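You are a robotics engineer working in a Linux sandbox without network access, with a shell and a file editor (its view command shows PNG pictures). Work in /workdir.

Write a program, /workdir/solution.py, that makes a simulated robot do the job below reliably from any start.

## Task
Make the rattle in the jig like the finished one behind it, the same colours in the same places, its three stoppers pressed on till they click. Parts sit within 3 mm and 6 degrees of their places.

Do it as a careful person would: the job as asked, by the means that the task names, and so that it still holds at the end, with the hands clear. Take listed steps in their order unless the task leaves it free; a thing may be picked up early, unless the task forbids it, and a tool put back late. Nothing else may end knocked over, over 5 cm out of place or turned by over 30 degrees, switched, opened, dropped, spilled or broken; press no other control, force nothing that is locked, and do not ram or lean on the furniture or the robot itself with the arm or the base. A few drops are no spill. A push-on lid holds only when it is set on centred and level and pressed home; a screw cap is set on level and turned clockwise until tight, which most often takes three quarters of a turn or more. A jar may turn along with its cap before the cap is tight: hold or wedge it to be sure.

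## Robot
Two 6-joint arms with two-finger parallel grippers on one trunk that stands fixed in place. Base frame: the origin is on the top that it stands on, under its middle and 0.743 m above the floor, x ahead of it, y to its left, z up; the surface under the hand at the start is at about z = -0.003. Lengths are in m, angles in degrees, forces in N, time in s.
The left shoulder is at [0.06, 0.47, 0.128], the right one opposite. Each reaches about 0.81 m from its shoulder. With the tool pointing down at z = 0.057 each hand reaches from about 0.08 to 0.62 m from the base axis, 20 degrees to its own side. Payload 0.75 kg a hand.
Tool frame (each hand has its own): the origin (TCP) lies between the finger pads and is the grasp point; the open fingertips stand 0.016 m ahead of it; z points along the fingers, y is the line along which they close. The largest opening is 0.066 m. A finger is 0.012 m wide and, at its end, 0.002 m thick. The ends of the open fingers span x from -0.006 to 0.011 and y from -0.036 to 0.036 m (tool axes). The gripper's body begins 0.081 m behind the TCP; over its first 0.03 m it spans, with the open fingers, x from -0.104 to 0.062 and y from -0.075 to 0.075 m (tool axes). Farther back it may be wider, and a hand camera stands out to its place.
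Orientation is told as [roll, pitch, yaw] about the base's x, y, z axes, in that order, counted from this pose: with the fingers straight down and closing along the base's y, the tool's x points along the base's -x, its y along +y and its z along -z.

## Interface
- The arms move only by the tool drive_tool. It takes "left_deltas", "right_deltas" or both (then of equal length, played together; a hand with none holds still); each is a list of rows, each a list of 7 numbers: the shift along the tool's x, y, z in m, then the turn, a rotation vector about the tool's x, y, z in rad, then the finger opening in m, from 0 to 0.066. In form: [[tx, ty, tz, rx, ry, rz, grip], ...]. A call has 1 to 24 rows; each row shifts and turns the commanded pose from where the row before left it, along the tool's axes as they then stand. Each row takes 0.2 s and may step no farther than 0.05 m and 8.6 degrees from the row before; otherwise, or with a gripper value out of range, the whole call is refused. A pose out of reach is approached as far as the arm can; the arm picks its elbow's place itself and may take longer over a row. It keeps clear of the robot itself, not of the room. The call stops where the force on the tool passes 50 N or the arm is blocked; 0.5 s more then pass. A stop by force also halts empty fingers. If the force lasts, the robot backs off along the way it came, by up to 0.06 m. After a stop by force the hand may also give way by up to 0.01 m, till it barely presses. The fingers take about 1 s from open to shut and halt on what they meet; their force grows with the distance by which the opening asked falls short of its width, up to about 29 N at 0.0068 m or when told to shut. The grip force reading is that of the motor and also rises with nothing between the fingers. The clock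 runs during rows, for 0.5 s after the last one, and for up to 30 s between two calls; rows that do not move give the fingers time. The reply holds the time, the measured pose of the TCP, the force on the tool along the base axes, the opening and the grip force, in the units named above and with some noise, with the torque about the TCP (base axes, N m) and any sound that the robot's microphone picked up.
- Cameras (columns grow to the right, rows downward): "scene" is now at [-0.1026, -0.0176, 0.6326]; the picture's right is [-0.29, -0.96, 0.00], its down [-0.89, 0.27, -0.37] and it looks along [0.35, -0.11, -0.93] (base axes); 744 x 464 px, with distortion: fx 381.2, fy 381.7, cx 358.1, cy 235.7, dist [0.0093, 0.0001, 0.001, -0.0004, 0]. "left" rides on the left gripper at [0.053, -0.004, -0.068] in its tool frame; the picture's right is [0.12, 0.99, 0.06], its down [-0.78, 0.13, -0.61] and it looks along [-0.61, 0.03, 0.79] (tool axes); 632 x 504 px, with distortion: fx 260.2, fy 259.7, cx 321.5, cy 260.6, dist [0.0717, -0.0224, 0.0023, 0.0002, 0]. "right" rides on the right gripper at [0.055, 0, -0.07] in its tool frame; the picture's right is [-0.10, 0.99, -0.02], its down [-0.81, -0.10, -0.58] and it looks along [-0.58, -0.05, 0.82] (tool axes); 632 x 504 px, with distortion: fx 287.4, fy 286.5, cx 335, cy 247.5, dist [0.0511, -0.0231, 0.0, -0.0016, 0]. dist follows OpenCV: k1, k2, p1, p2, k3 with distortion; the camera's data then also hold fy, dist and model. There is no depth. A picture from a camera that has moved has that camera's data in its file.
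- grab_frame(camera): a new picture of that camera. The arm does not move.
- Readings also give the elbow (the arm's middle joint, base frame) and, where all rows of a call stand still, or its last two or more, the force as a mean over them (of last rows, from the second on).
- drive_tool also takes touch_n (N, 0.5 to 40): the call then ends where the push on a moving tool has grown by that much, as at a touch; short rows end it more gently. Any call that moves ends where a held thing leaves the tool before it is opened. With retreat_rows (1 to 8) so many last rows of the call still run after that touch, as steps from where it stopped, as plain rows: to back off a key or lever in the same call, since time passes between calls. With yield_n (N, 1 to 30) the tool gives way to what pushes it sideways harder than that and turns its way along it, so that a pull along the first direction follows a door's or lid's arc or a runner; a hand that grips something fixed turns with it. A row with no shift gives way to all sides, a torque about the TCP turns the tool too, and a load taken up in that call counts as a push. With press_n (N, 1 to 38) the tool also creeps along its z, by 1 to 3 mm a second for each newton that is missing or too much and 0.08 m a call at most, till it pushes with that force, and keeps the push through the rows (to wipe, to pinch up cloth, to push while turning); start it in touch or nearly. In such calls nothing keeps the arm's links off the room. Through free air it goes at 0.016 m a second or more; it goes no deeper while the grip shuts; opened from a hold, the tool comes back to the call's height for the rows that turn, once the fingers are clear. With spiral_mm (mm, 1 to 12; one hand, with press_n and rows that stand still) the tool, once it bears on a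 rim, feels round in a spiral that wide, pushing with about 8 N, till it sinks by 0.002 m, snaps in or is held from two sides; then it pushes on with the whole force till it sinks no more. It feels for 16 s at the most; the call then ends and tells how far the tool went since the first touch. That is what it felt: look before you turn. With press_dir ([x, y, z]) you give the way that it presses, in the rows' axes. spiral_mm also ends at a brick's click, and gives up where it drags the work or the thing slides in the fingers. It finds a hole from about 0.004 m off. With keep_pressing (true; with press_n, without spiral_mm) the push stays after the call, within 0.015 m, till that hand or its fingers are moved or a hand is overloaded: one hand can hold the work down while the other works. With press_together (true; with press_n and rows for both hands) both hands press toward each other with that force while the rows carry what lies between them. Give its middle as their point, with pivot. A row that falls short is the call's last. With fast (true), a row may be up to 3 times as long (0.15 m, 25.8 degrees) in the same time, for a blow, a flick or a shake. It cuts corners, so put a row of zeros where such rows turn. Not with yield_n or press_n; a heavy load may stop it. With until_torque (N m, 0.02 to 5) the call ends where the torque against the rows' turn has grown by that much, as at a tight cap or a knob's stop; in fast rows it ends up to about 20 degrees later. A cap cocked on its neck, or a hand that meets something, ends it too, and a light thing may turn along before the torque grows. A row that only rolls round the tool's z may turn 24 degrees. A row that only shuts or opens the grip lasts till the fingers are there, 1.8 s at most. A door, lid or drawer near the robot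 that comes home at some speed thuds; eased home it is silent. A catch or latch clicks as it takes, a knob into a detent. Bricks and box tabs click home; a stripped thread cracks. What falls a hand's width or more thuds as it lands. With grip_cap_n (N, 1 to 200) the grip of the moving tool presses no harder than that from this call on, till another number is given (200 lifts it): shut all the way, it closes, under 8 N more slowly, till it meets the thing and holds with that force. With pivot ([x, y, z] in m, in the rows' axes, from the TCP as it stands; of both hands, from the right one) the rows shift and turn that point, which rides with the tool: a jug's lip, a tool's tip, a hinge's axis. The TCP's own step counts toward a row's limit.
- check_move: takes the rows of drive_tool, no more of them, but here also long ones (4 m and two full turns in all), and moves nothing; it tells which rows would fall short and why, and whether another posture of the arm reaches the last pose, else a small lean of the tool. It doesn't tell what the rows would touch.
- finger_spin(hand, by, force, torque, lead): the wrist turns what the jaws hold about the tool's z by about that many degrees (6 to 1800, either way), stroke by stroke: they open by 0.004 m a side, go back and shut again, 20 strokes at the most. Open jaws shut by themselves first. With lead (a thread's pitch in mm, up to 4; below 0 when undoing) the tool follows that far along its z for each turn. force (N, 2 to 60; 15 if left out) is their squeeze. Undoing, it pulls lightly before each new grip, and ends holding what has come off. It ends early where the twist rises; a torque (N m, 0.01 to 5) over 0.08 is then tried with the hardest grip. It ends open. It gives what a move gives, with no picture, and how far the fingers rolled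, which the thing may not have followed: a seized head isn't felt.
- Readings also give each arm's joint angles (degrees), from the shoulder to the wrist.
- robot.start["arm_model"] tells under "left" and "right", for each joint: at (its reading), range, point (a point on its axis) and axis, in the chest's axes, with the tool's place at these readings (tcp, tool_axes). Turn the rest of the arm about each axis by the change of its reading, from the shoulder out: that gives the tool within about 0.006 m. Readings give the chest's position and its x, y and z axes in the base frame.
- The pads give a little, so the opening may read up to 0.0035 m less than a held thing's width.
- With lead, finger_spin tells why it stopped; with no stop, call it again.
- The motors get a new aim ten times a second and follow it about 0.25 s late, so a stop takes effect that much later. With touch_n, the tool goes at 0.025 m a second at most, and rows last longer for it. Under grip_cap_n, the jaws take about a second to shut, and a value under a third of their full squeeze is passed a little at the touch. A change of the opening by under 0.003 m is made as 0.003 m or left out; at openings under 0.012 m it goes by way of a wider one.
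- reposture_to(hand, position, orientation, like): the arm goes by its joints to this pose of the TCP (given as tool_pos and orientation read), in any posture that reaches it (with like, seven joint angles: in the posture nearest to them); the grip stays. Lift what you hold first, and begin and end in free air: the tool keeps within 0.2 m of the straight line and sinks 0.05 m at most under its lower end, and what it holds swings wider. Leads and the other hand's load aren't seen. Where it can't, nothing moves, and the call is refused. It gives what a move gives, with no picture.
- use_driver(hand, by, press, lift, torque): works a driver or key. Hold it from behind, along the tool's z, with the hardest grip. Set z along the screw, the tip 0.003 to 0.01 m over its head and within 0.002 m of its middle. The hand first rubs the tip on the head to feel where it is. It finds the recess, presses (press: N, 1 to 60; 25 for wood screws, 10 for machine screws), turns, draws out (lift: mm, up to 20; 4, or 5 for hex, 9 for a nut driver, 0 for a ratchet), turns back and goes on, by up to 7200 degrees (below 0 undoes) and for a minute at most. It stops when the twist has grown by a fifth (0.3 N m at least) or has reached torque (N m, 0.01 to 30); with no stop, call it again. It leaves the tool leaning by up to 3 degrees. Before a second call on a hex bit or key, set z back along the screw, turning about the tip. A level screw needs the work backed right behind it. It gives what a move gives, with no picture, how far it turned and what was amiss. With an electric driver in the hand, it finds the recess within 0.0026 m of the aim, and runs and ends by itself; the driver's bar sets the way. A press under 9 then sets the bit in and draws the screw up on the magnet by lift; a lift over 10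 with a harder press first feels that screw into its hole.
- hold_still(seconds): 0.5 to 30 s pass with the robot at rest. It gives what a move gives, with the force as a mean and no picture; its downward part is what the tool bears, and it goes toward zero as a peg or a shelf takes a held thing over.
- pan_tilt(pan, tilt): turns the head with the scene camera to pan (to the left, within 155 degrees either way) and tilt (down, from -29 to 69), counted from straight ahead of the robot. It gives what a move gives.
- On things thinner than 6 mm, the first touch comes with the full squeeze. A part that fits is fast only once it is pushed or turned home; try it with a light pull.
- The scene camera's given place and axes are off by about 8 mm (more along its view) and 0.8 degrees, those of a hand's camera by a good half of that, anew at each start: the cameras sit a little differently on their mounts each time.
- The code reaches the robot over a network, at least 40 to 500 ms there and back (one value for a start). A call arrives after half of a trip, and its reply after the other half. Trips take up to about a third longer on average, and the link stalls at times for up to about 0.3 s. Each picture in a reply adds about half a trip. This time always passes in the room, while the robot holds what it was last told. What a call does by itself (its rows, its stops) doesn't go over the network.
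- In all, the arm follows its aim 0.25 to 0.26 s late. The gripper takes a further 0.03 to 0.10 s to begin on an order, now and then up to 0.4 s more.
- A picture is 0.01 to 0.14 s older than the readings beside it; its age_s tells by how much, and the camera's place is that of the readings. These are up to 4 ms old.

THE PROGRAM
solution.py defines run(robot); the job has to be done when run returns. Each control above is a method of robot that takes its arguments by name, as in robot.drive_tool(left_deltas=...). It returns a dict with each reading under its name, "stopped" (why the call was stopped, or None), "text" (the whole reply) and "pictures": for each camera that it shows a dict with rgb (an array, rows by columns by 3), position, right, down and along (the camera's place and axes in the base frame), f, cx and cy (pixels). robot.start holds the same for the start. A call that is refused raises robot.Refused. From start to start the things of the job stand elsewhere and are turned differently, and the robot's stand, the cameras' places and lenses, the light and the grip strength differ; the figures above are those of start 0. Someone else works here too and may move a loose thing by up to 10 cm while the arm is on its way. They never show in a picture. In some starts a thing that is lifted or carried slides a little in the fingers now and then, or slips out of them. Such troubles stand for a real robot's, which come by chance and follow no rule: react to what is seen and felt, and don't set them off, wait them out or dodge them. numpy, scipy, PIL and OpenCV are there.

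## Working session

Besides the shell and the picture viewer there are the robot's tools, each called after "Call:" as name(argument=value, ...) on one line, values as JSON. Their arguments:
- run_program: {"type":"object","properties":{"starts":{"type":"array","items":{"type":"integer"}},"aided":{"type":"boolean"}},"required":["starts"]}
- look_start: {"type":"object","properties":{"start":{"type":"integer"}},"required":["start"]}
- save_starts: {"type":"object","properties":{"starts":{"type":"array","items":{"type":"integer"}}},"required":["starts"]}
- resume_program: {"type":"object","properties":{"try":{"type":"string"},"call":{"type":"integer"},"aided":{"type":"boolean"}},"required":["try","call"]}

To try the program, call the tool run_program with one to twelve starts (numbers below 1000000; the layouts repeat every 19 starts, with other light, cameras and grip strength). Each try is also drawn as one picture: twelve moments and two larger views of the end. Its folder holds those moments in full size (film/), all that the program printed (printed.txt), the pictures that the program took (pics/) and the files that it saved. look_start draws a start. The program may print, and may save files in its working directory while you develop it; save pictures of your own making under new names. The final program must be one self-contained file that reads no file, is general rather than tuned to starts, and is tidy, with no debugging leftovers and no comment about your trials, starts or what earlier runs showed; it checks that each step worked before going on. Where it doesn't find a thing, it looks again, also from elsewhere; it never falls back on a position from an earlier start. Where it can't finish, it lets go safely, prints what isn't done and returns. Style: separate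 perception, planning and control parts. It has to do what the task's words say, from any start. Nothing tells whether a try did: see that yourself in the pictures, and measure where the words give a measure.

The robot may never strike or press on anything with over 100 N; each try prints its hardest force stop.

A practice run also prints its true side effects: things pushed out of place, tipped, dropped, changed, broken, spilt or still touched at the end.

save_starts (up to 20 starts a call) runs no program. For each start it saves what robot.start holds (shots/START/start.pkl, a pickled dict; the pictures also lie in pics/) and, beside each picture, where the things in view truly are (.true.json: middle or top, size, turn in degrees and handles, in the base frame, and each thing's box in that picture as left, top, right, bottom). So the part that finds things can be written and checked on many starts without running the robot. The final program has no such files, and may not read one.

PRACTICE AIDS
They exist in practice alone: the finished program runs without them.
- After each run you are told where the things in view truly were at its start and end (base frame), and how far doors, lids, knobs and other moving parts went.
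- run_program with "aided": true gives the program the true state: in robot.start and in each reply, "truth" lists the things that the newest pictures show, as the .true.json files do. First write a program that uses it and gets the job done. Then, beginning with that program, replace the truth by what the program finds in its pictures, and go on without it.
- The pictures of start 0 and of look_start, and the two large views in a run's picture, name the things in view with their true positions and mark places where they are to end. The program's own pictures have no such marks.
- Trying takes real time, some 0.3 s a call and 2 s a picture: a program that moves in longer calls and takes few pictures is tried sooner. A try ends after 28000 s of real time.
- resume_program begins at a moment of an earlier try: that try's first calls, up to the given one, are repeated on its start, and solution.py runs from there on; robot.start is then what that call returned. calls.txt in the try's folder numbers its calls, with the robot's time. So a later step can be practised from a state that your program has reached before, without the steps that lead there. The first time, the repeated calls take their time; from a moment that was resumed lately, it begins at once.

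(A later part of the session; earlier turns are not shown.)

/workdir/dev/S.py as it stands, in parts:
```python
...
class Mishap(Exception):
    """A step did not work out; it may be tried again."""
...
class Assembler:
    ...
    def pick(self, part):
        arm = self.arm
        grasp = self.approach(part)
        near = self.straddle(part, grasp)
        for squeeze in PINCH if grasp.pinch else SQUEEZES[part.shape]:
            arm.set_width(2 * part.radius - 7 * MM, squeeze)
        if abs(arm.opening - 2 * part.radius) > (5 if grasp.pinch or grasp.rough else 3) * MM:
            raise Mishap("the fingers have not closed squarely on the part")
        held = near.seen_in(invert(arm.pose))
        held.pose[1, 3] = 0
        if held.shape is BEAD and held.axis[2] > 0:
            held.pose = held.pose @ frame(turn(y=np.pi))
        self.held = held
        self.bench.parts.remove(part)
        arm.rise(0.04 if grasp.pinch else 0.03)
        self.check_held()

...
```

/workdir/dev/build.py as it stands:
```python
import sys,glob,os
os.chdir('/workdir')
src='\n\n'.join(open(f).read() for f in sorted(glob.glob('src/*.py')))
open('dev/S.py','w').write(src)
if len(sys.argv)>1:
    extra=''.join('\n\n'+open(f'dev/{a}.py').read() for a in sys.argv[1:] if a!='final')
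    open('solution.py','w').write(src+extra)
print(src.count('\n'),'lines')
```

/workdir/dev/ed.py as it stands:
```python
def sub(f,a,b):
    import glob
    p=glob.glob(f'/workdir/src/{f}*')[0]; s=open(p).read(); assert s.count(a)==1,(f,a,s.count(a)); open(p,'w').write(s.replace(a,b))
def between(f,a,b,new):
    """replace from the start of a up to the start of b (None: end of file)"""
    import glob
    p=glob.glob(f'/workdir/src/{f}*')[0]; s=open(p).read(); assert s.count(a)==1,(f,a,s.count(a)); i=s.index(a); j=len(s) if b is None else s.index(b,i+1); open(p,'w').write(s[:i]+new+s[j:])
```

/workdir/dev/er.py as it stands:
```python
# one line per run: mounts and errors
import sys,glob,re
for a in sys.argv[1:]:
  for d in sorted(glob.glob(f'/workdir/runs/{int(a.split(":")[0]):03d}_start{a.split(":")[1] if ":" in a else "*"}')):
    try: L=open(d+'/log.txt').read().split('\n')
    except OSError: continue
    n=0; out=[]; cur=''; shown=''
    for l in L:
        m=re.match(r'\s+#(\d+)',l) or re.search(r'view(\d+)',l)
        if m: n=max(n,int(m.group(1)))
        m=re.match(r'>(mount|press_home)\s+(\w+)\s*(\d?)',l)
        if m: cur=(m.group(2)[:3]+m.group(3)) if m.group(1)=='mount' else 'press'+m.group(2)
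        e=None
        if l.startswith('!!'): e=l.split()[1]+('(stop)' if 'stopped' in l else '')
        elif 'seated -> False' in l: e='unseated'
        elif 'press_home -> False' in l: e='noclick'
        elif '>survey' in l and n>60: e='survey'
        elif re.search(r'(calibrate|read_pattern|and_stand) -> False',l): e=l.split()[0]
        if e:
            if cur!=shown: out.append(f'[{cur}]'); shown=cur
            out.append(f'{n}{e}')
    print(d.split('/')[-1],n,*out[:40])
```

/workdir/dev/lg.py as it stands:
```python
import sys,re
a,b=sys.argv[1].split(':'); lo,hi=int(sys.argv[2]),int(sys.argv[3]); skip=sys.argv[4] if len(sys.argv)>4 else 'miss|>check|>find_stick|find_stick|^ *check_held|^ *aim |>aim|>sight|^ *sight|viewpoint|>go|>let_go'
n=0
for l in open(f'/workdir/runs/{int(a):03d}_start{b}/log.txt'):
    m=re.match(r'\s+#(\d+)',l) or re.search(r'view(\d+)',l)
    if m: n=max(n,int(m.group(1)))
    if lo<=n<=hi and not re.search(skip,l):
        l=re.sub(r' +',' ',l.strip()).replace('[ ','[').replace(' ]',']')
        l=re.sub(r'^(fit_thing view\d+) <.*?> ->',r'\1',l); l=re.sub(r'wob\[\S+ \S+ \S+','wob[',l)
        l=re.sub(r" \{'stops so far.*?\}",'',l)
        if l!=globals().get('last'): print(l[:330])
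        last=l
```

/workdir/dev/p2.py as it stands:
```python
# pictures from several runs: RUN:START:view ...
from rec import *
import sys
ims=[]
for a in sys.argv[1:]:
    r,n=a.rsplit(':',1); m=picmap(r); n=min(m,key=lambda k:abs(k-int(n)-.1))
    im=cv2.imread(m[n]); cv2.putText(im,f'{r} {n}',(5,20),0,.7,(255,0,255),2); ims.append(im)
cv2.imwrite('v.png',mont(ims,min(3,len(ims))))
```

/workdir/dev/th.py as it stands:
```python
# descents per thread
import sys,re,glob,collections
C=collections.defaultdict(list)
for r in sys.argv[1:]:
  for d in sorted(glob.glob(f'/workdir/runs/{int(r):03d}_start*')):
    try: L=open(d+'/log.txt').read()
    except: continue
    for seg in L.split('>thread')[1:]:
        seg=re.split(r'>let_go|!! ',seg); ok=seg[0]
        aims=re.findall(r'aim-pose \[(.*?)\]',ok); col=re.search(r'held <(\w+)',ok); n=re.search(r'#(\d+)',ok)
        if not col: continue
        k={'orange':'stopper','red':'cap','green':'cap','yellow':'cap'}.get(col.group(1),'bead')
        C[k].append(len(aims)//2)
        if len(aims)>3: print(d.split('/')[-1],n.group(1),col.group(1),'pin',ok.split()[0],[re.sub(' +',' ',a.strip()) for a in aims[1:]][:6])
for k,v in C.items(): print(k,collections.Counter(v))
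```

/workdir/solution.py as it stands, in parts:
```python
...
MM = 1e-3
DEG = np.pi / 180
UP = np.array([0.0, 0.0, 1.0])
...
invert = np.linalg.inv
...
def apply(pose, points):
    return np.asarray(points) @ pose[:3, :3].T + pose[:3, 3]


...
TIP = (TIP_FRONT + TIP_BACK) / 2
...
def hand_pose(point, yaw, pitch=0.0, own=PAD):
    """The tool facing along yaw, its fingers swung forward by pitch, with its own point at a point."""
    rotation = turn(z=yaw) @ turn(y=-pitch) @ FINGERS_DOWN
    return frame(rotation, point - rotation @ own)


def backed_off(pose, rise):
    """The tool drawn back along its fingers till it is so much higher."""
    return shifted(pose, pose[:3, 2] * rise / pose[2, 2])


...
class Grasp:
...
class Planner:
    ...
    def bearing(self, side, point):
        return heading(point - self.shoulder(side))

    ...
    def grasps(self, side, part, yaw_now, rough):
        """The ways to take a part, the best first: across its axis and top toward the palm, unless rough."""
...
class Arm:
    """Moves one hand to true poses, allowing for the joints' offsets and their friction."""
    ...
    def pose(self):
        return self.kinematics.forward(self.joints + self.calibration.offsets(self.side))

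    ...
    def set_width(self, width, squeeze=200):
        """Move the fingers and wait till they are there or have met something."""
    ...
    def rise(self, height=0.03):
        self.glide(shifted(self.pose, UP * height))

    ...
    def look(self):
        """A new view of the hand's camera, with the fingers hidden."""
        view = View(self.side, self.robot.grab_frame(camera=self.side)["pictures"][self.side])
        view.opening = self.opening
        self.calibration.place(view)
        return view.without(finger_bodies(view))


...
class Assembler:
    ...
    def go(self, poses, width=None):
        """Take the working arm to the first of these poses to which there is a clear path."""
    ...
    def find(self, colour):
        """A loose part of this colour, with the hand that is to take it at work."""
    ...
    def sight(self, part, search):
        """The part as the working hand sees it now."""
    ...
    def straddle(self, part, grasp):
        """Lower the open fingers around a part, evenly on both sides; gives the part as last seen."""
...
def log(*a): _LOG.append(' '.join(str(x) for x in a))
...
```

```bash
cd /workdir; python3 dev/er.py 32; python3 dev/pk.py 32 | head -9; python3 dev/th.py 32; python3 dev/lg.py 32:75 540 610 'fit_thing|learn_from|miss|>go|sight|locate' | cut -c1-170 | head -90
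```

```text
032_start58 529 [whi0] 185survey
032_start63 653 [yel2] 152pick [whi0] 215go 215go [bla1] 249go 249go 259survey [ora2] 606survey
032_start66 548 [red0] 55pick
032_start67 627
032_start69 595 [bla1] 239sight
032_start72 512 [whi0] 176survey
032_start74 568
032_start75 685 [yel0] 324pick 343pick [press0] 558press_home(stop) 582press_home(stop)
032_start63 151 yellow z25 s 0.988 [-0.3  0.1 -7.5] [-1.2  0.3] [('23.4', '23.8', '1.8'), ('23.4', '23.8', '1.0')] pick Mishap('the fingers have not closed squarely on the par
032_start66 53 red z20 s 0.932 [ 0.3  0.4 -7.1] [-0.8  0.1] [('21.5', '23.7', '4.2'), ('21.5', '23.7', '4.6')] pick Mishap('the fingers have not closed squarely on the par
032_start75 322 yellow z21 s 0.952 [ 0.9  0.2 -6. ] [-0.6  0.5] [('22.3', '26.0', '6.4'), ('22.3', '26.0', '6.1')] pick Mishap('the fingers have not closed squarely on the par
032_start75 341 yellow z21 s 0.952 [ 0.2  0.2 -7.2] [-1.   0.9] [('22.3', '26.4', '4.5'), ('22.3', '26.4', '4.6')] pick Mishap('the fingers have not closed squarely on the par
rest 0 bad 0 48 [ 0.1 -0.  -6.7 -0.7] [0.5 0.4 0.7 0.4]
rest 0 bad 1 4 [ 0.3  0.2 -7.  -0.9] [0.4 0.1 0.6 0.2]
rest 1 bad 0 48 [ 0.1  0.4 -6.6 -1.1] [0.5 1.  0.8 1.2]
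rest 1 bad 1 0  
-9.0 0 0
032_start75 226 white pin 0 ['0.7 0. -4.4', '0.6 -0.6 2.', '-0.3 0.4 -2.4', '0.9 -0.6 8.7']
cap Counter({1: 48})
bead Counter({1: 23, 2: 1})
stopper Counter({1: 24})
#540 t762 r n3 [260.4 -30.9 72.] [0.2, -2.5, -6.3] F [2.3, 4.5, 1.5] w27.2>27.2/0.1 {'grip_cap_n': 200}
#541 t764 r n4 [260.6 -29.7 92.] [-0.2, -2.3, -6.4] F [-1.1, -2.3, -7.7] w27.2>27.2/0.0
>seated orange 0 0.5
seated -> True 0.1s
mount -> True 2.4s
>press_home 0
#543 t766 r n3 [260.4 -29.1 94.2] [0.0, -2.5, -6.3] F [3.9, 7.7, -3.5] w4.5>4.8/0.1 {'grip_cap_n': 200}
>find_stick view544
find_stick -> [258.2 -53.4 -0.8]y-95t[0. 0.1] 0.1s
#545 t767 r n1 [259.8 -33.2 83.6] [0.4, -0.2, -6.4] F [2.4, 6.8, 3.6] w4.5>4.8/0.1
#546 t768 r n1 [259.3 -31. 88.6] [0.5, 0.2, -6.1] F [-7.4, -17.0, -3.0] w4.5>4.8/0.0
#547 t770 r n5 [260.8 -28.6 81.8] [0.8, 0.0, -6.0] F [1.8, 3.7, 6.7] w4.5>4.8/0.0
#548 t770 r n1 [260.9 -28.5 81.7] [0.8, -0.1, -6.5] F [0.2, 0.0, 9.6] w4.5>4.8/0.1
#549 t771 r n1 [260.9 -28.6 81.6] [0.8, -0.1, -6.5] F [1.9, 3.5, 11.8] w4.5>4.8/0.0
#550 t772 r n1 [260.8 -28.6 81.6] [0.7, -0.2, -6.6] F [4.3, 8.2, 17.9] w4.5>4.8/0.1
#551 t773 r n1 [260.8 -28.7 81.6] [0.7, -0.2, -6.6] F [1.7, 4.4, 19.6] w4.5>4.8/0.0
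#552 t774 r n1 [260.7 -28.9 81.4] [0.7, -0.2, -6.6] F [6.4, 12.0, 27.4] w4.5>4.8/0.1
#553 t775 r n1 [260.9 -29.2 81.2] [0.6, -0.3, -6.6] F [5.3, 8.3, 27.6] w4.5>4.8/0.3
#554 t776 r n1 [260.4 -29.6 80.4] [0.4, -0.2, -6.7] F [9.6, 16.3, 33.1] w4.5>4.8/0.0
#555 t776 r n1 [260.4 -29.6 80.4] [0.5, -0.2, -6.6] F [7.6, 17.3, 37.4] w4.5>4.8/0.1
#556 t777 r n1 [260.3 -29.7 80.4] [0.5, -0.3, -6.5] F [6.0, 11.6, 37.0] w4.5>4.8/0.1
#557 t778 r n1 [260.3 -29.8 80.4] [0.4, -0.3, -6.6] F [5.3, 12.2, 39.6] w4.5>4.8/0.1
#558 t779 r n1 [260.2 -29.8 80.5] [0.4, -0.3, -6.5] F [-2.5, -4.5, -1.6] w4.5>4.4/0.0 stopped in row 1 (right hand): the force on the tool passed its limit at 50 N (the r
!! press_home Mishap('stopped in row 1 (right hand): the force on the tool passed its limit at 50 N (the readings are from after the stop); the commanded pose is now the 
>recover
#559 t781 r n3 [260.2 -29.4 80.7] [0.6, -0.3, -6.6] F [3.3, 9.6, 3.1] w22.5>22.4/0.1 {'grip_cap_n': 200}
#560 t783 r n4 [259.8 -30.8 106.9] [-0.3, -0.1, -6.5] F [-0.5, -2.8, -8.6] w22.5>22.4/0.0
>press_home 0
#561 t784 r n3 [259.8 -30.7 108.3] [-0.2, -0.1, -6.5] F [2.7, 4.3, -4.1] w4.5>5.2/0.1 {'grip_cap_n': 200}
>find_stick view562
find_stick -> [257.9 -53.1 -0.6]y-95t[0. -0.1] 0.1s
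#563 t786 r n1 [259.6 -29.8 90.1] [0.9, -0.2, -6.6] F [3.0, 4.5, 5.2] w4.5>5.2/0.1
#564 t786 r n1 [259.3 -32.1 85.1] [0.3, 0.1, -6.6] F [0.1, 2.0, 4.5] w4.5>5.2/0.0
#565 t787 r n1 [260. -31.6 82.] [0.2, 0.1, -6.7] F [-0.9, -1.5, 2.4] w4.5>5.2/0.1
#566 t788 r n1 [259.7 -29.9 86.5] [0.5, 0.0, -6.5] F [-0.8, -3.3, -7.5] w4.5>5.2/0.0
#567 t789 r n1 [259.9 -29.4 90.2] [0.9, -0.2, -6.4] F [5.2, 11.8, -3.7] w4.5>5.2/0.0
#568 t790 r n1 [259.7 -32.2 88.8] [0.3, -0.1, -6.5] F [0.7, 3.7, 4.2] w4.5>5.2/0.0
#569 t791 r n1 [259.5 -32. 87.] [0.2, 0.0, -6.5] F [-0.6, 0.6, 4.0] w4.5>5.2/0.1
#570 t792 r n1 [258.8 -30.8 86.8] [0.6, 0.3, -6.5] F [1.7, 3.3, 4.6] w4.5>5.2/0.1
#571 t793 r n4 [260.6 -29.5 80.4] [0.6, -0.2, -6.5] F [2.6, 6.5, 9.0] w4.5>5.2/0.3
#572 t794 r n1 [260.7 -29.3 80.4] [0.7, -0.3, -6.5] F [4.4, 9.0, 15.6] w4.5>5.6/1.0
#573 t795 r n1 [260.7 -29.4 80.4] [0.6, -0.3, -6.5] F [3.7, 7.9, 17.2] w4.5>5.6/1.1
#574 t796 r n1 [260.6 -29.9 80.3] [0.7, -0.4, -6.5] F [6.3, 12.3, 22.6] w4.5>5.2/0.2
#575 t797 r n1 [260.5 -30. 80.3] [0.8, -0.4, -6.5] F [6.4, 12.7, 25.7] w4.5>5.2/0.1
#576 t797 r n1 [260.3 -30.1 80.4] [0.7, -0.6, -6.6] F [2.8, 2.7, 23.7] w4.5>5.2/0.1
#577 t798 r n1 [260.3 -30.2 80.4] [0.6, -0.6, -6.6] F [0.3, -3.7, 23.3] w4.5>5.2/0.1
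#578 t799 r n1 [260.2 -30.3 80.4] [0.6, -0.6, -6.6] F [0.7, -0.3, 25.6] w4.5>5.2/0.0
#579 t800 r n1 [260.2 -30.5 80.4] [0.5, -0.6, -6.6] F [3.9, 7.9, 31.0] w4.5>4.8/0.1
#580 t801 r n1 [260.1 -30.6 80.3] [0.5, -0.6, -6.6] F [-0.4, 0.3, 30.0] w4.5>4.8/0.0
#581 t802 r n1 [260.3 -30.9 80.1] [0.5, -0.6, -6.6] F [8.8, 18.4, 45.4] w4.5>4.8/0.0
#582 t803 r n4 [260.2 -30.8 80.3] [0.5, -0.6, -6.6] F [-2.1, -4.0, -1.0] w4.5>4.8/0.0 stopped in row 1 (right hand): the force on the tool passed its limit at 50 N (the r
!! press_home Mishap('stopped in row 1 (right hand): the force on the tool passed its limit at 50 N (the readings are from after the stop); the commanded pose is now the 
>recover
#583 t805 r n3 [260. -31.3 80.4] [0.4, -0.5, -6.6] F [-3.0, -5.0, -1.7] w22.5>22.0/0.0 {'grip_cap_n': 200}
#584 t806 r n4 [260.2 -30.1 105.2] [-0.1, -0.4, -6.6] F [-0.9, -1.7, -8.2] w22.5>22.0/0.1
>press_home 0
#585 t808 r n3 [259.7 -29.8 105.5] [0.0, -0.2, -6.6] F [-0.8, -1.1, -8.6] w4.5>4.0/0.0 {'grip_cap_n': 200}
>find_stick view586
find_stick -> [257.5 -53.4 -0.6]y-95t[-0. -0.1] 0.1s
#587 t809 r n1 [260.8 -29.6 91.9] [0.7, -0.4, -6.6] F [0.3, 3.9, 5.7] w4.5>4.0/0.1
#588 t810 r n1 [259.3 -32.3 85.3] [0.4, 0.1, -6.7] F [0.6, 4.6, 4.6] w4.5>4.0/0.0
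#589 t810 r n1 [258.8 -32.8 84.8] [0.3, 0.3, -6.7] F [0.6, 4.1, 5.2] w4.5>4.0/0.1
#590 t811 r n1 [258.9 -31.8 84.9] [0.4, -0.1, -6.7] F [-6.3, -15.9, -4.0] w4.5>4.0/0.1
#591 t812 r n1 [259. -32.1 85.6] [0.3, -0.1, -6.7] F [-6.0, -11.9, -3.4] w4.5>4.0/0.1
#592 t813 r n1 [259.1 -31. 86.8] [0.5, -0.1, -6.7] F [-6.4, -14.8, -2.1] w4.5>4.0/0.2
#593 t815 r n4 [259.3 -30.2 83.3] [1.1, 0.0, -6.7] F [3.0, 5.7, 5.8] w4.5>4.0/0.1
#594 t815 r n1 [259.2 -30.6 80.5] [0.8, 0.1, -6.4] F [-1.3, -1.4, 3.6] w4.5>4.0/0.4
#595 t816 r n1 [259.3 -30.5 80.4] [0.8, 0.1, -6.4] F [3.1, 6.8, 11.5] w4.5>4.0/0.5
#596 t817 r n1 [259.3 -30.6 80.3] [0.8, 0.1, -6.4] F [-0.5, -1.7, 9.4] w4.5>4.0/0.0
#597 t818 r n1 [259.3 -30.7 80.3] [0.7, 0.1, -6.4] F [-1.8, -3.7, 14.2] w4.5>4.0/0.1
#598 t819 r n1 [259.3 -30.8 80.3] [0.7, 0.1, -6.4] F [2.6, 5.7, 19.2] w4.5>4.0/0.1
#599 t820 r n1 [259.3 -30.8 80.2] [0.7, 0.1, -6.4] F [6.8, 14.6, 30.3] w4.5>4.0/0.0 {'heard': 'snap', 'stops so far': '2, the hardest at 50 N'}
#600 t821 r n4 [259.1 -29.8 80.5] [1.1, 0.1, -6.4] F [7.2, 16.5, 11.1] w4.5>4.0/0.3
#601 t822 r n3 [258.6 -32.2 101.2] [0.6, 0.2, -6.4] F [0.0, -2.0, -7.9] w4.5>4.0/0.1
press_home -> True 0.1s
>mount orange 1
>find orange
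>inspect [179. -216.6 20.5]
#602 t826 r n13 [166.8 -176.3 90.8] [-0.1, -1.5, 63.8] F [0.9, 1.9, 5.4] w66.0>65.6/0.1
go -> [167.1 -181.4 86.5]y65t[0. 0.] 0.2s
#604 t828 r n6 [219. -204.9 83.8] [0.2, -0.4, 64.2] F [0.1, 2.2, 4.7] w66.0>65.6/0.1
go -> [221.4 -206.9 86.5]y65t[0. 0.] 0.0s
inspect -> [<orange [213.9 -287. 18.] ax[-0.4 -0. 57.3] q2.96> <orange [178.7 -214.9 18.4] ax[-0. 0.5 57.3] q2.95>] 2.2s
find -> <orange [178.7 -214.9 18.4] ax[-0. 0.5 57.3] q4.00> 2.2s
>pick <orange [178.7 -214.9 18.4] ax[-0. 0.5 57.3] q4.00>
>approach <orange [178.7 -214.9 18.4] ax[-0. 0.5 57.3] q4.00>
#606 t833 r n5 [178.7 -210.1 54.6] [-0.1, -0.3, 61.8] F [1.0, 3.0, 6.5] w29.2>29.6/0.1
go -> [180. -212.4 52.2]y63t[0. 0.] 0.0s
approach -> <grasp [180. -212.4 30.2]y63t[0. 0.] w29 c-0.3> 0.4s
#608 t834 r n1 [178.2 -211.3 44.5] [0.5, -0.4, 61.4] F [-0.4, 3.0, 5.8] w29.2>29.6/0.1
```

View /workdir/runs/032_start75/film.png

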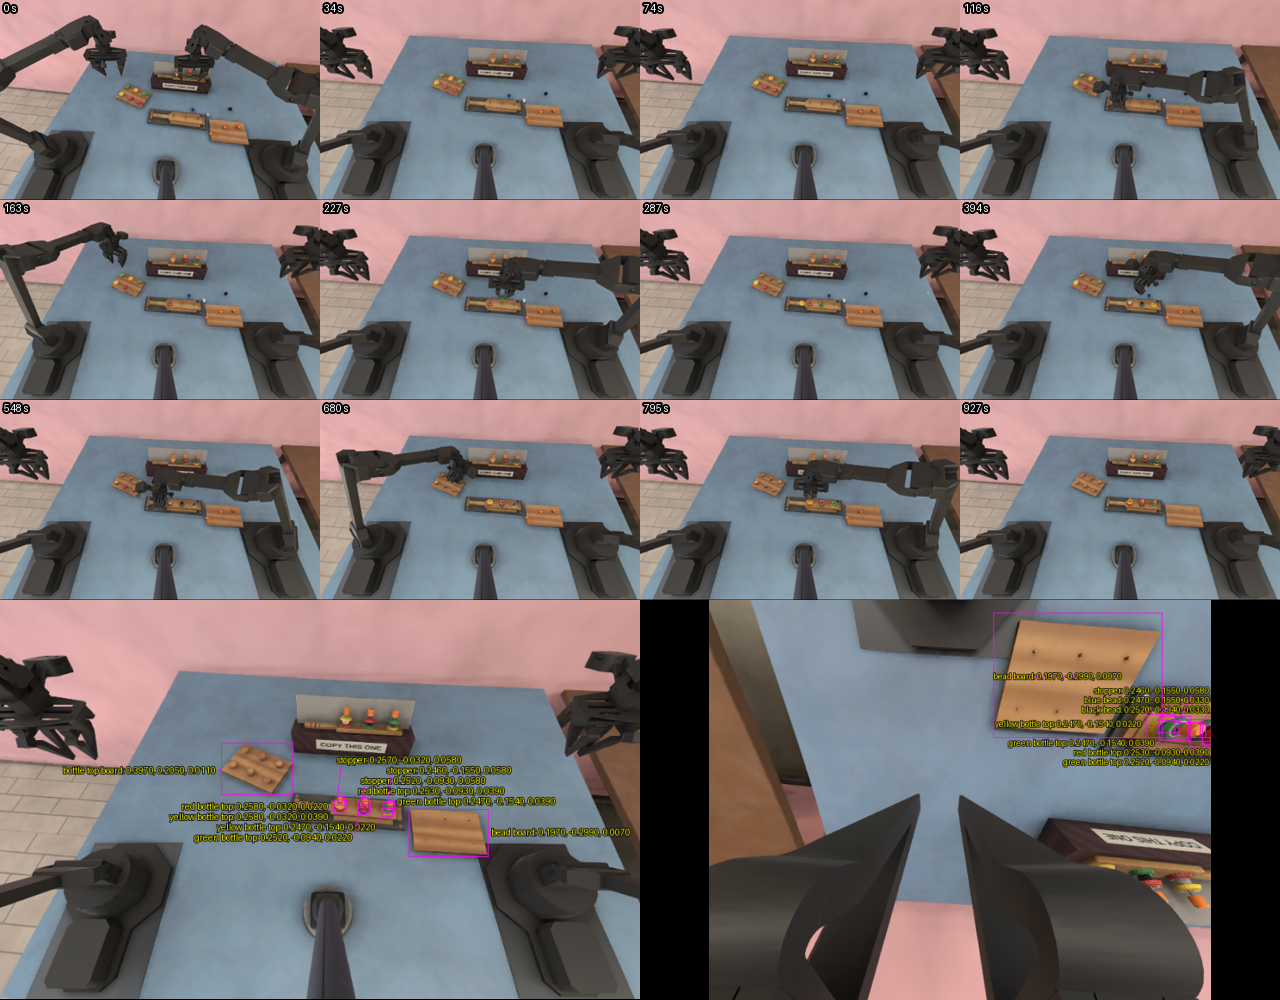

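```bash
cd /workdir && python3 dev/res.py 32:75 300 && cat >> solution.py <<'EOF'
def _assemble(self):
    part = self.find("yellow"); arm = self.arm; out = []
    for k in range(40):
        extra = (0, 2, -2, 1, -1)[k % 5] * MM
        grasp = self.planner.grasps(arm.side, part, 0, False)[0]
        yaw = self.planner.bearing(arm.side, part.centre) + (k // 5 * 13 - 30) * DEG
        grasp.pose = hand_pose(part.centre, yaw, 0, TIP - (6.5 * MM + extra) * UP)
        self.go([backed_off(grasp.pose, 22 * MM)], grasp.opening)
        near = self.straddle(part, grasp)
        rel = (apply(invert(arm.pose), near.centre) - TIP) * 1e3
        arm.set_width(2 * part.radius - 7 * MM, 6)
        bad = abs(arm.opening - 2 * part.radius) > 2 * MM
        if bad: arm.look()
        log('TRIAL', _N[0], round(yaw / DEG), rel, round(arm.opening * 1e3, 1), 'BAD' * int(bad))
        arm.set_width(grasp.opening); arm.rise(0.02)
        part = self.sight(near, 6 * MM); part.pose[:3, :3] = np.eye(3) * self.calibration.scale; part.pose[2, 3] = grasp.pose[2, 3] * 0 + self.calibration.table + 24.2 * MM * self.calibration.scale
Assembler.assemble = _assemble
_sw = Arm.set_width
def _sw2(s, *a):
    try: _sw(s, *a)
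    except Mishap: pass
Arm.set_width = _sw2
EOF
```

```text
1815 lines
resume at call 307 ('yellow', 0)
```

Call:
resume_program(try="032_start75", call=307)

```text
start 75: the program ran to its end; ended at 525 s after 61 calls; force stops 0; side effects: the hand isn't clear of rattle; picture: runs/033_start75/film.png
truly, at the start (base frame, m): red bottle top middle [0.344, 0.163, 0.022], turned 65.0 degrees; white bead middle [0.285, -0.215, 0.006], turned -172.0 degrees; yellow bottle top middle [0.394, 0.27, 0.022], turned -124.0 degrees; green bottle top middle [0.401, 0.137, 0.022], turned 67.0 degrees; black bead middle [0.328, -0.342, 0.006], turned -165.0 degrees; red bottle top middle [0.368, 0.216, 0.022], turned 57.0 degrees; yellow bottle top middle [0.426, 0.191, 0.022], turned -115.0 degrees; blue bead middle [0.316, -0.14, 0.006], turned 85.0 degrees; green bottle top middle [0.45, 0.245, 0.022], turned 64.0 degrees; stopper middle [0.178, -0.214, 0.017], turned -54.0 degrees; stopper middle [0.213, -0.286, 0.017], turned 136.0 degrees; stopper middle [0.219, -0.35, 0.017], turned -8.0 degrees; finished rattle middle [0.484, -0.071, 0.107], turned -95.0 degrees; rattle stick middle [0.255, -0.051, 0.033], turned -95.0 degrees; bottle top board middle [0.397, 0.203, 0.011], turned -114.0 degrees; bead board middle [0.197, -0.299, 0.007], turned -93.0 degrees
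truly, at the end (base frame, m): red bottle top middle [0.258, -0.031, 0.022], turned -65.0 degrees; white bead middle [0.257, -0.032, 0.033], turned 91.0 degrees; yellow bottle top middle [0.391, 0.268, 0.022], turned -134.0 degrees; green bottle top middle [0.396, 0.135, 0.022], turned 67.0 degrees; black bead middle [0.252, -0.093, 0.033], turned 173.0 degrees; red bottle top middle [0.364, 0.215, 0.022], turned 56.0 degrees; yellow bottle top middle [0.248, -0.154, 0.022], turned 68.0 degrees; blue bead middle [0.247, -0.155, 0.033], turned 35.0 degrees; green bottle top middle [0.252, -0.094, 0.022], turned -116.0 degrees; stopper middle [0.178, -0.214, 0.017], turned -54.0 degrees; stopper middle [0.213, -0.286, 0.017], turned 136.0 degrees; stopper middle [0.219, -0.35, 0.017], turned -8.0 degrees; bottle top board middle [0.393, 0.202, 0.011], turned -115.0 degrees; bead board middle [0.197, -0.299, 0.007], turned -93.0 degrees; rattle stick middle [0.256, -0.05, 0.033], turned -95.0 degrees; finished rattle middle [0.484, -0.071, 0.107], turned -95.0 degrees
     ~~~~~~~~~~~~~~~~~~~~~~~~~~~~~~~~~~~~~~~~~~~~~^^^
IndexError: list index out of range

calls 368 cpu 7 filled [2, 2, 2]
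```

```bash
cd /workdir && grep TRIAL runs/033_start75/log.txt; python3 dev/lg.py 33:75 355 370 'fit_thing|learn_from|miss|>go|locate' | cut -c1-170 | tail -30
```

```text
TRIAL 321 -61 [ 0.1  0.3 -7.6] 28.8 
TRIAL 332 -61 [  0.3   0.5 -11.1] 32.8 BAD
TRIAL 343 -61 [ -0.4   0.6 -11. ] 25.2 BAD
TRIAL 354 -61 [ -0.5  -0.1 -10.7] 32.8 BAD
TRIAL 365 -61 [ -0.1   0.8 -11. ] 32.8 BAD
#356 t508 l n3 [391.4 269.8 38.8] [-1.3, 2.2, -62.6] F [-2.0, 1.0, -9.0] w43.3>43.6/0.1
>sight <yellow [398.5 266.1 22.3] ax[0.4 -0.1 57.3] q0.99> 0.006
sight -> <yellow [397.9 265.7 22.1] ax[0.5 -0.4 57.3] q1.00> 0.0s
#358 t510 l n4 [398.8 266.9 55.3] [-0.8, 1.2, -61.8] F [2.2, -2.8, 5.5] w43.3>43.6/0.1
go -> [399.3 263.3 54.3]y-61t[0. 0.] 0.0s
>sight <yellow [397.9 265.7 21.8] ax[0. 0. 57.3] q1.00> 0.008
sight -> <yellow [397.8 265.4 21.7] ax[0.3 -0.2 57.3] q1.00> 0.0s
#360 t511 l n1 [395.4 268.9 45.2] [-1.2, 2.0, -62.0] F [2.9, -1.6, 5.6] w43.3>43.6/0.0
#361 t513 l n6 [394.1 268.6 25.8] [-0.8, 1.6, -62.7] F [0.7, 0.2, 9.2] w43.3>43.6/0.1
>sight <yellow [397.8 265.4 21.7] ax[0.3 -0.2 57.3] q1.00> 0.004
sight -> <yellow [397.8 266. 22.6] ax[0.3 -0.2 57.3] q0.99> 0.0s
straddled yellow [-0.1 0.8 -11.] ax [-0.5 0.4 -57.3]
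#363 t520 l n3 [393.4 267.9 25.8] [-0.9, 1.5, -62.9] F [-0.3, 0.3, 6.9] w22.3>32.8/5.1 {'grip_cap_n': 6}
#364 t521 l n3 [393.4 267.9 25.8] [-0.9, 1.5, -62.9] F [-0.6, 0.1, 6.4] w22.3>32.8/5.0 {'grip_cap_n': 6}
TRIAL 365 -61 [-0.1 0.8 -11.] 32.8 BAD
#366 t523 l n3 [393.6 268.1 25.7] [-0.8, 1.5, -62.9] F [0.1, 1.1, 2.7] w43.3>43.6/0.1 {'grip_cap_n': 200}
#367 t525 l n3 [392.9 269.8 42.] [-1.1, 2.1, -62.9] F [-1.4, 1.1, -9.1] w43.3>43.6/0.1
>sight <yellow [397.8 266. 22.6] ax[0.3 -0.2 57.3] q0.99> 0.006
sight -> <yellow [396.8 265.2 22.1] ax[0.2 -0.6 57.3] q1.00> 0.0s
Traceback (most recent call last):
File "solution.py", line 1919, in run
try: _run(_Spy(robot))
~~~~^^^^^^^^^^^^^
File "solution.py", line 1813, in run
stage()
~~~~~^^
File "solution.py", line 1944, in _assemble
grasp = self.planner.grasps(arm.side, part, 0, False)[0]
~~~~~~~~~~~~~~~~~~~~~~~~~~~~~~~~~~~~~~~~~~~~~^^^
IndexError: list index out of range
```

```bash
cd /workdir && python3 dev/res.py 32:75 300 && cat >> solution.py <<'EOF'
def _assemble(self):
    part = self.find("yellow"); arm = self.arm; self.bench.parts.remove(part)
    for k in range(45):
        extra = (0, 2, -2, 1, -1)[k % 5] * MM
        yaw = self.planner.bearing(arm.side, part.centre) + (k // 5 * 13 - 30) * DEG
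        grasp = Grasp(hand_pose(part.centre, yaw, 0, TIP - (6.5 * MM + extra) * UP), 2 * part.radius + 14 * MM, 0, False, False)
        self.go([backed_off(grasp.pose, 22 * MM)], grasp.opening)
        near = self.straddle(part, grasp)
        rel = (apply(invert(arm.pose), near.centre) - TIP) * 1e3
        arm.set_width(2 * part.radius - 7 * MM, 6)
        bad = abs(arm.opening - 2 * part.radius) > 2 * MM
        if bad: arm.look()
        log('TRIAL', _N[0], round(yaw / DEG), rel, round(arm.opening * 1e3, 1), 'BAD' * int(bad))
        arm.set_width(grasp.opening); arm.rise(0.02)
        part = self.sight(near, 6 * MM); part.pose[:3, :3] = np.eye(3) * self.calibration.scale; part.pose[2, 3] = self.calibration.table + 24.2 * MM * self.calibration.scale
Assembler.assemble = _assemble
_sw = Arm.set_width
def _sw2(s, *a):
    try: _sw(s, *a)
    except Mishap: pass
Arm.set_width = _sw2
EOF
```

```text
1815 lines
resume at call 307 ('yellow', 0)
```

Call:
resume_program(try="032_start75", call=307)

```text
start 75: the program ran to its end; ended at 1110 s after 639 calls; force stops 0; side effects: none; picture: runs/034_start75/film.png
truly, at the start (base frame, m): red bottle top middle [0.344, 0.163, 0.022], turned 65.0 degrees; white bead middle [0.285, -0.215, 0.006], turned -172.0 degrees; yellow bottle top middle [0.394, 0.27, 0.022], turned -124.0 degrees; green bottle top middle [0.401, 0.137, 0.022], turned 67.0 degrees; black bead middle [0.328, -0.342, 0.006], turned -165.0 degrees; red bottle top middle [0.368, 0.216, 0.022], turned 57.0 degrees; yellow bottle top middle [0.426, 0.191, 0.022], turned -115.0 degrees; blue bead middle [0.316, -0.14, 0.006], turned 85.0 degrees; green bottle top middle [0.45, 0.245, 0.022], turned 64.0 degrees; stopper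 middle [0.178, -0.214, 0.017], turned -54.0 degrees; stopper middle [0.213, -0.286, 0.017], turned 136.0 degrees; stopper middle [0.219, -0.35, 0.017], turned -8.0 degrees; finished rattle middle [0.484, -0.071, 0.107], turned -95.0 degrees; rattle stick middle [0.255, -0.051, 0.033], turned -95.0 degrees; bottle top board middle [0.397, 0.203, 0.011], turned -114.0 degrees; bead board middle [0.197, -0.299, 0.007], turned -93.0 degrees
truly, at the end (base frame, m): red bottle top middle [0.258, -0.031, 0.022], turned -65.0 degrees; white bead middle [0.257, -0.032, 0.033], turned 91.0 degrees; yellow bottle top middle [0.387, 0.269, 0.022], turned -138.0 degrees; green bottle top middle [0.392, 0.135, 0.022], turned 66.0 degrees; black bead middle [0.252, -0.093, 0.033], turned 173.0 degrees; red bottle top middle [0.361, 0.215, 0.022], turned 56.0 degrees; yellow bottle top middle [0.248, -0.154, 0.022], turned 68.0 degrees; blue bead middle [0.247, -0.155, 0.033], turned 35.0 degrees; green bottle top middle [0.252, -0.094, 0.022], turned -116.0 degrees; stopper middle [0.178, -0.214, 0.017], turned -54.0 degrees; stopper middle [0.213, -0.286, 0.017], turned 136.0 degrees; stopper middle [0.219, -0.35, 0.017], turned -8.0 degrees; bead board middle [0.197, -0.299, 0.007], turned -93.0 degrees; bottle top board middle [0.39, 0.202, 0.011], turned -116.0 degrees
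calls 946 cpu 12 filled [2, 2, 2]
```

```bash
cd /workdir && grep TRIAL runs/034_start75/log.txt | cut -c7- | paste - - ; cd dev; python3 p2.py $(grep 'TRIAL.*BAD' ../runs/034_start75/log.txt | head -6 | awk '{print "34:75:"$2}')
```

```text
327 -61 [-0.4 -0.4 -6.9] 28.8 	348 -61 [ 0.5 -0.1 -9.8] 24.8 BAD
366 -61 [ 0.1 -0.4 -5.3] 28.4 	381 -61 [ 0.6  0.1 -6.5] 28.4 
395 -60 [-0.3 -0.7 -6.5] 26.4 BAD	412 -47 [-0.7 -0.1 -7.4] 29.6 
424 -47 [ 0.4  0.5 -9.6] 29.2 	434 -48 [ 1.   0.5 -4.6] 29.6 
449 -48 [-0.  -0.6 -7.4] 29.2 	459 -48 [ 1.1 -0.7 -6.4] 29.2 
469 -35 [-1.4  0.4 -6.9] 29.6 	479 -35 [-0.4 -0.6 -9.4] 29.6 
495 -36 [-1.  -0.  -5.7] 29.2 	508 -36 [ 0.2 -0.3 -6.5] 29.2 
528 -36 [-0.1 -0.7 -5.1] 29.6 	548 -23 [ 0.8 -0.  -5.7] 26.4 BAD
563 -23 [ 0.8  0.  -8.1] 28.0 	578 -23 [-0.2 -0.5 -4.8] 28.4 
589 -22 [ 0.9  0.  -8.2] 25.6 BAD	606 -22 [-0.7 -0.5 -5.4] 28.0 
616 -9 [-0.4 -0.6 -7.4] 29.6 	626 -9 [-0.7 -0.3 -8.7] 28.0 
636 -10 [-0.4  0.6 -5.2] 29.6 	647 -10 [-0.1 -0.4 -6.5] 29.6 
660 -10 [ 0.1 -0.3 -5.7] 29.2 	671 3 [-0.6 -0.3 -7.6] 24.8 BAD
682 4 [ 0.5  0.4 -8.3] 28.4 	696 4 [-0.1  0.1 -3.6] 28.0 
710 4 [ 0.1 -0.2 -8.8] 28.4 	724 4 [ 0.6 -0.7 -5.9] 26.4 BAD
734 17 [ 0.3 -0.  -6.1] 29.2 	744 17 [ 0.7  0.6 -8.9] 29.6 
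757 17 [ 0.1 -0.4 -5. ] 29.2 	772 17 [ 0.1  0.3 -6.2] 29.6 
789 17 [-0.7  0.  -4.9] 29.2 	805 30 [-0.4 -0.5 -5.6] 29.2 
815 30 [ 0.5 -0.1 -9.7] 29.6 	830 30 [ 0.3 -0.4 -3.8] 26.4 BAD
840 30 [-0.7  0.7 -8.5] 29.6 	853 30 [ 0.6 -0.5 -5.1] 29.6 
872 43 [ 0.3  0.3 -5.6] 27.6 	897 43 [-0.2  0.3 -8.8] 28.4 
907 43 [-0.8  0.2 -4.5] 28.4 	930 43 [-0.7 -0.  -6.4] 28.4 
942 43 [-0.7  0.4 -5.8] 28.4 	
```

View /workdir/dev/v.png

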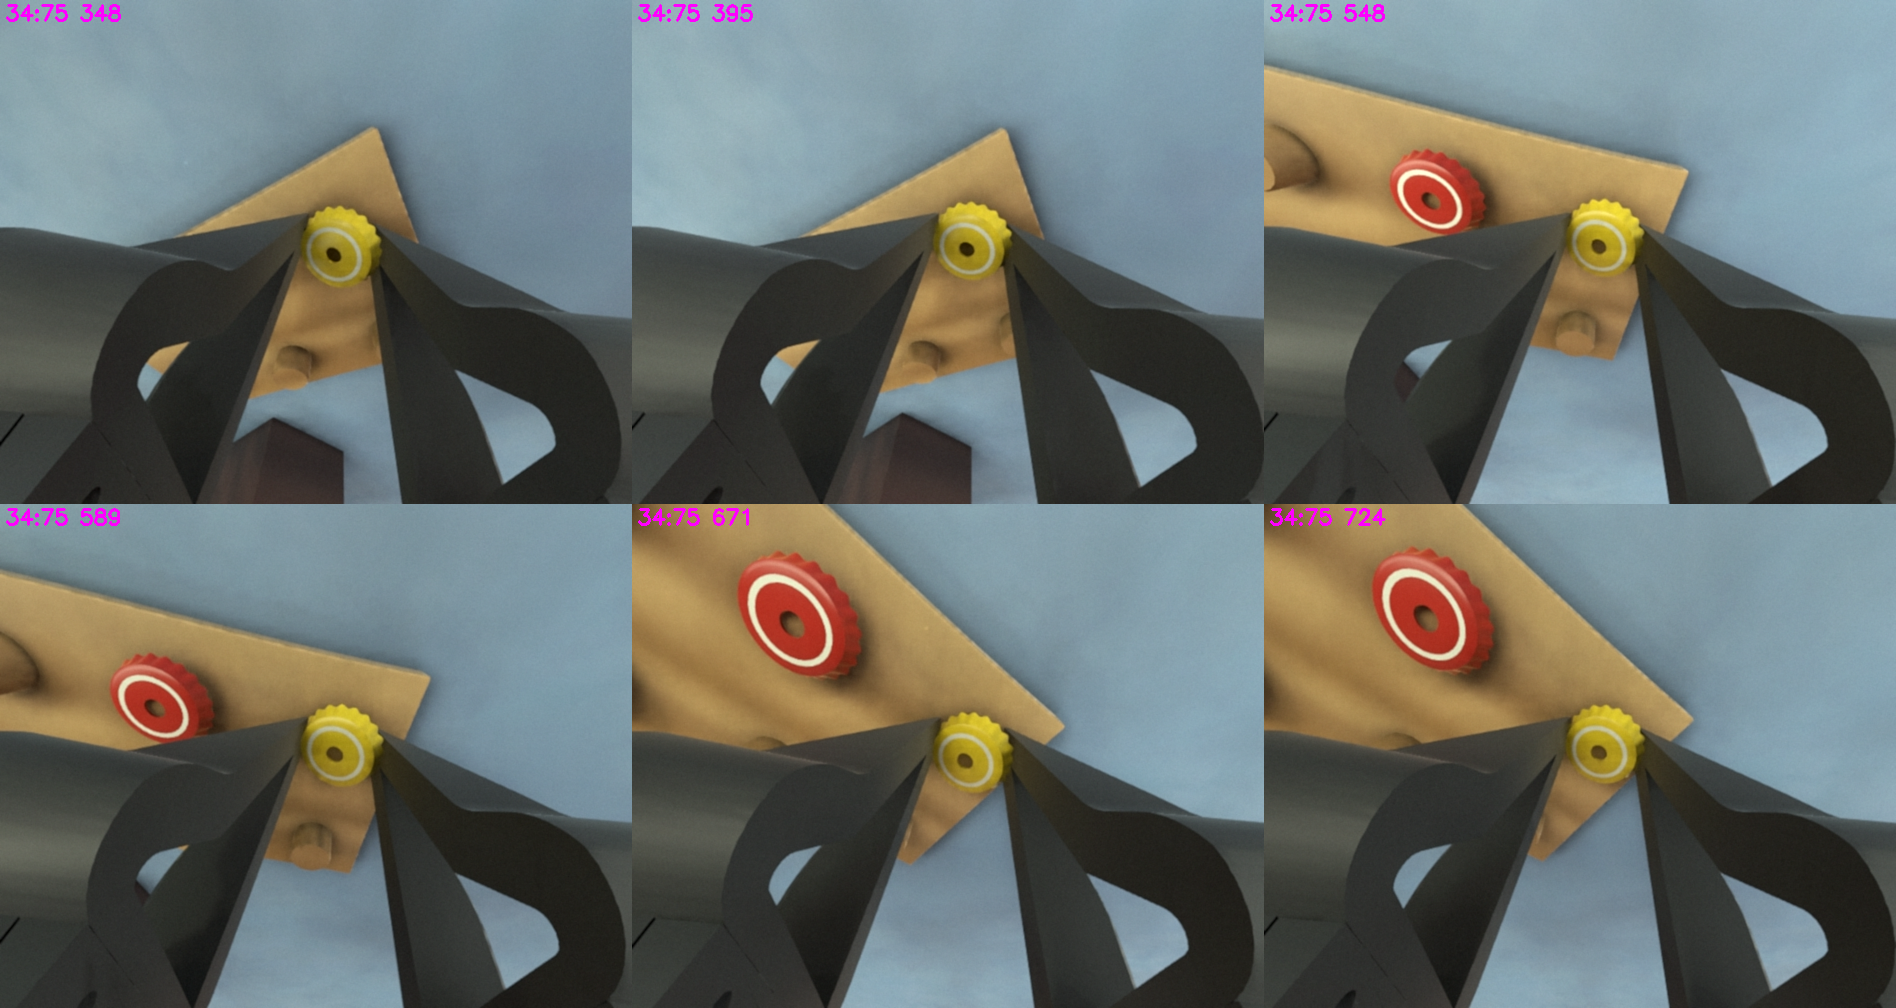

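```bash
cd /workdir && cat > /tmp/e1.py <<'EOF'
import sys; sys.path.insert(0,'/workdir/dev')
from ed import *
sub('60','''        if abs(arm.opening - 2 * part.radius) > (5 if grasp.pinch or grasp.rough else 3) * MM:
            raise Mishap("the fingers have not closed squarely on the part")
''','''            if abs(arm.opening - 2 * part.radius) > (5 if grasp.pinch or grasp.rough else 2.7) * MM:
                raise Mishap("the fingers have not closed squarely on the part")
''')
EOF
python3 /tmp/e1.py; cat > dev/t44.py <<'EOF'
import re,glob,collections,numpy as np
C=collections.defaultdict(list)
for d in glob.glob('/workdir/runs/03[02]_start*')+glob.glob('/workdir/runs/025_start*'):
    for seg in open(d+'/log.txt').read().split('straddled ')[1:]:
        col=seg.split()[0]; seg=re.split(r'>check_held|!! ',seg)[0]
        w=re.findall(r'w([\d.]+)>([\d.]+)/[\d.]+ \{.grip_cap_n.: (?:12|20)\}',seg)
        if w: C[col].append(float(w[-1][1])-float(w[-1][0])-7)
for k,v in C.items(): print(k,len(v),np.sort(v)[:12].round(1),np.max(v).round(1))
EOF
python3 dev/t44.py; python3 dev/build.py dbg
```

```text
red 100 [-7.4 -6.9 -6.8 -6.8 -5.  -1.4 -1.4 -1.4 -1.3 -1.3 -1.2 -1.2] 0.4
green 95 [-7.3 -2.2 -1.3 -1.3 -1.3 -1.3 -1.3 -1.3 -1.2 -1.2 -1.2 -1.2] 0.4
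yellow 114 [-6.9 -6.6 -6.5 -4.1 -3.7 -3.7 -3.3 -1.5 -1.4 -1.4 -1.4 -1.3] 0.3
white 29 [-1.3 -1.3 -1.3 -1.3 -1.2 -1.2 -1.2 -1.2 -1.2 -1.2 -1.1 -0.9] -0.2
black 28 [-1.4 -1.3 -1.3 -1.3 -1.3 -1.2 -1.1 -1.1 -0.9 -0.8 -0.8 -0.8] -0.1
blue 28 [-1.4 -1.4 -1.3 -1.3 -1.3 -1.3 -1.2 -1.2 -1.2 -1.2 -1.2 -1.1] -0.2
orange 90 [-2.8 -1.4 -1.4 -1.4 -1.3 -1.3 -1.3 -1.3 -1.3 -1.2 -1.2 -1.2] -0.4
1815 lines
```

Call:
save_starts(starts=[200,201,202,203,204,205,206,207,208,209,210,211,212,213,214,215,216,217,218,219])

```text
shots/200: start.pkl, pics/000_scene.true.json, pics/000_right.true.json, pics/000_left.true.json
shots/201: start.pkl, pics/000_scene.true.json, pics/000_right.true.json, pics/000_left.true.json
shots/202: start.pkl, pics/000_scene.true.json, pics/000_right.true.json, pics/000_left.true.json
shots/203: start.pkl, pics/000_scene.true.json, pics/000_right.true.json, pics/000_left.true.json
shots/204: start.pkl, pics/000_scene.true.json, pics/000_right.true.json, pics/000_left.true.json
shots/205: start.pkl, pics/000_scene.true.json, pics/000_right.true.json, pics/000_left.true.json
shots/206: start.pkl, pics/000_scene.true.json, pics/000_right.true.json, pics/000_left.true.json
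shots/207: start.pkl, pics/000_scene.true.json, pics/000_right.true.json, pics/000_left.true.json
shots/208: start.pkl, pics/000_scene.true.json, pics/000_right.true.json, pics/000_left.true.json
shots/209: start.pkl, pics/000_scene.true.json, pics/000_right.true.json, pics/000_left.true.json
shots/210: start.pkl, pics/000_scene.true.json, pics/000_right.true.json, pics/000_left.true.json
shots/211: start.pkl, pics/000_scene.true.json, pics/000_right.true.json, pics/000_left.true.json
shots/212: start.pkl, pics/000_scene.true.json, pics/000_right.true.json, pics/000_left.true.json
shots/213: start.pkl, pics/000_scene.true.json, pics/000_right.true.json, pics/000_left.true.json
shots/214: start.pkl, pics/000_scene.true.json, pics/000_right.true.json, pics/000_left.true.json
shots/215: start.pkl, pics/000_scene.true.json, pics/000_right.true.json, pics/000_left.true.json
shots/216: start.pkl, pics/000_scene.true.json, pics/000_right.true.json, pics/000_left.true.json
shots/217: start.pkl, pics/000_scene.true.json, pics/000_right.true.json, pics/000_left.true.json
shots/218: start.pkl, pics/000_scene.true.json, pics/000_right.true.json, pics/000_left.true.json
shots/219: start.pkl, pics/000_scene.true.json, pics/000_right.true.json, pics/000_left.true.json
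```

Call:
save_starts(starts=[220,221,222,223,224,225,226,227,228,229,230,231,232,233,234,235,236,237,238,239])

```text
shots/220: start.pkl, pics/000_scene.true.json, pics/000_right.true.json, pics/000_left.true.json
shots/221: start.pkl, pics/000_scene.true.json, pics/000_right.true.json, pics/000_left.true.json
shots/222: start.pkl, pics/000_scene.true.json, pics/000_right.true.json, pics/000_left.true.json
shots/223: start.pkl, pics/000_scene.true.json, pics/000_right.true.json, pics/000_left.true.json
shots/224: start.pkl, pics/000_scene.true.json, pics/000_right.true.json, pics/000_left.true.json
shots/225: start.pkl, pics/000_scene.true.json, pics/000_right.true.json, pics/000_left.true.json
shots/226: start.pkl, pics/000_scene.true.json, pics/000_right.true.json, pics/000_left.true.json
shots/227: start.pkl, pics/000_scene.true.json, pics/000_right.true.json, pics/000_left.true.json
shots/228: start.pkl, pics/000_scene.true.json, pics/000_right.true.json, pics/000_left.true.json
shots/229: start.pkl, pics/000_scene.true.json, pics/000_right.true.json, pics/000_left.true.json
shots/230: start.pkl, pics/000_scene.true.json, pics/000_right.true.json, pics/000_left.true.json
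shots/231: start.pkl, pics/000_scene.true.json, pics/000_right.true.json, pics/000_left.true.json
shots/232: start.pkl, pics/000_scene.true.json, pics/000_right.true.json, pics/000_left.true.json
shots/233: start.pkl, pics/000_scene.true.json, pics/000_right.true.json, pics/000_left.true.json
shots/234: start.pkl, pics/000_scene.true.json, pics/000_right.true.json, pics/000_left.true.json
shots/235: start.pkl, pics/000_scene.true.json, pics/000_right.true.json, pics/000_left.true.json
shots/236: start.pkl, pics/000_scene.true.json, pics/000_right.true.json, pics/000_left.true.json
shots/237: start.pkl, pics/000_scene.true.json, pics/000_right.true.json, pics/000_left.true.json
shots/238: start.pkl, pics/000_scene.true.json, pics/000_right.true.json, pics/000_left.true.json
shots/239: start.pkl, pics/000_scene.true.json, pics/000_right.true.json, pics/000_left.true.json
```

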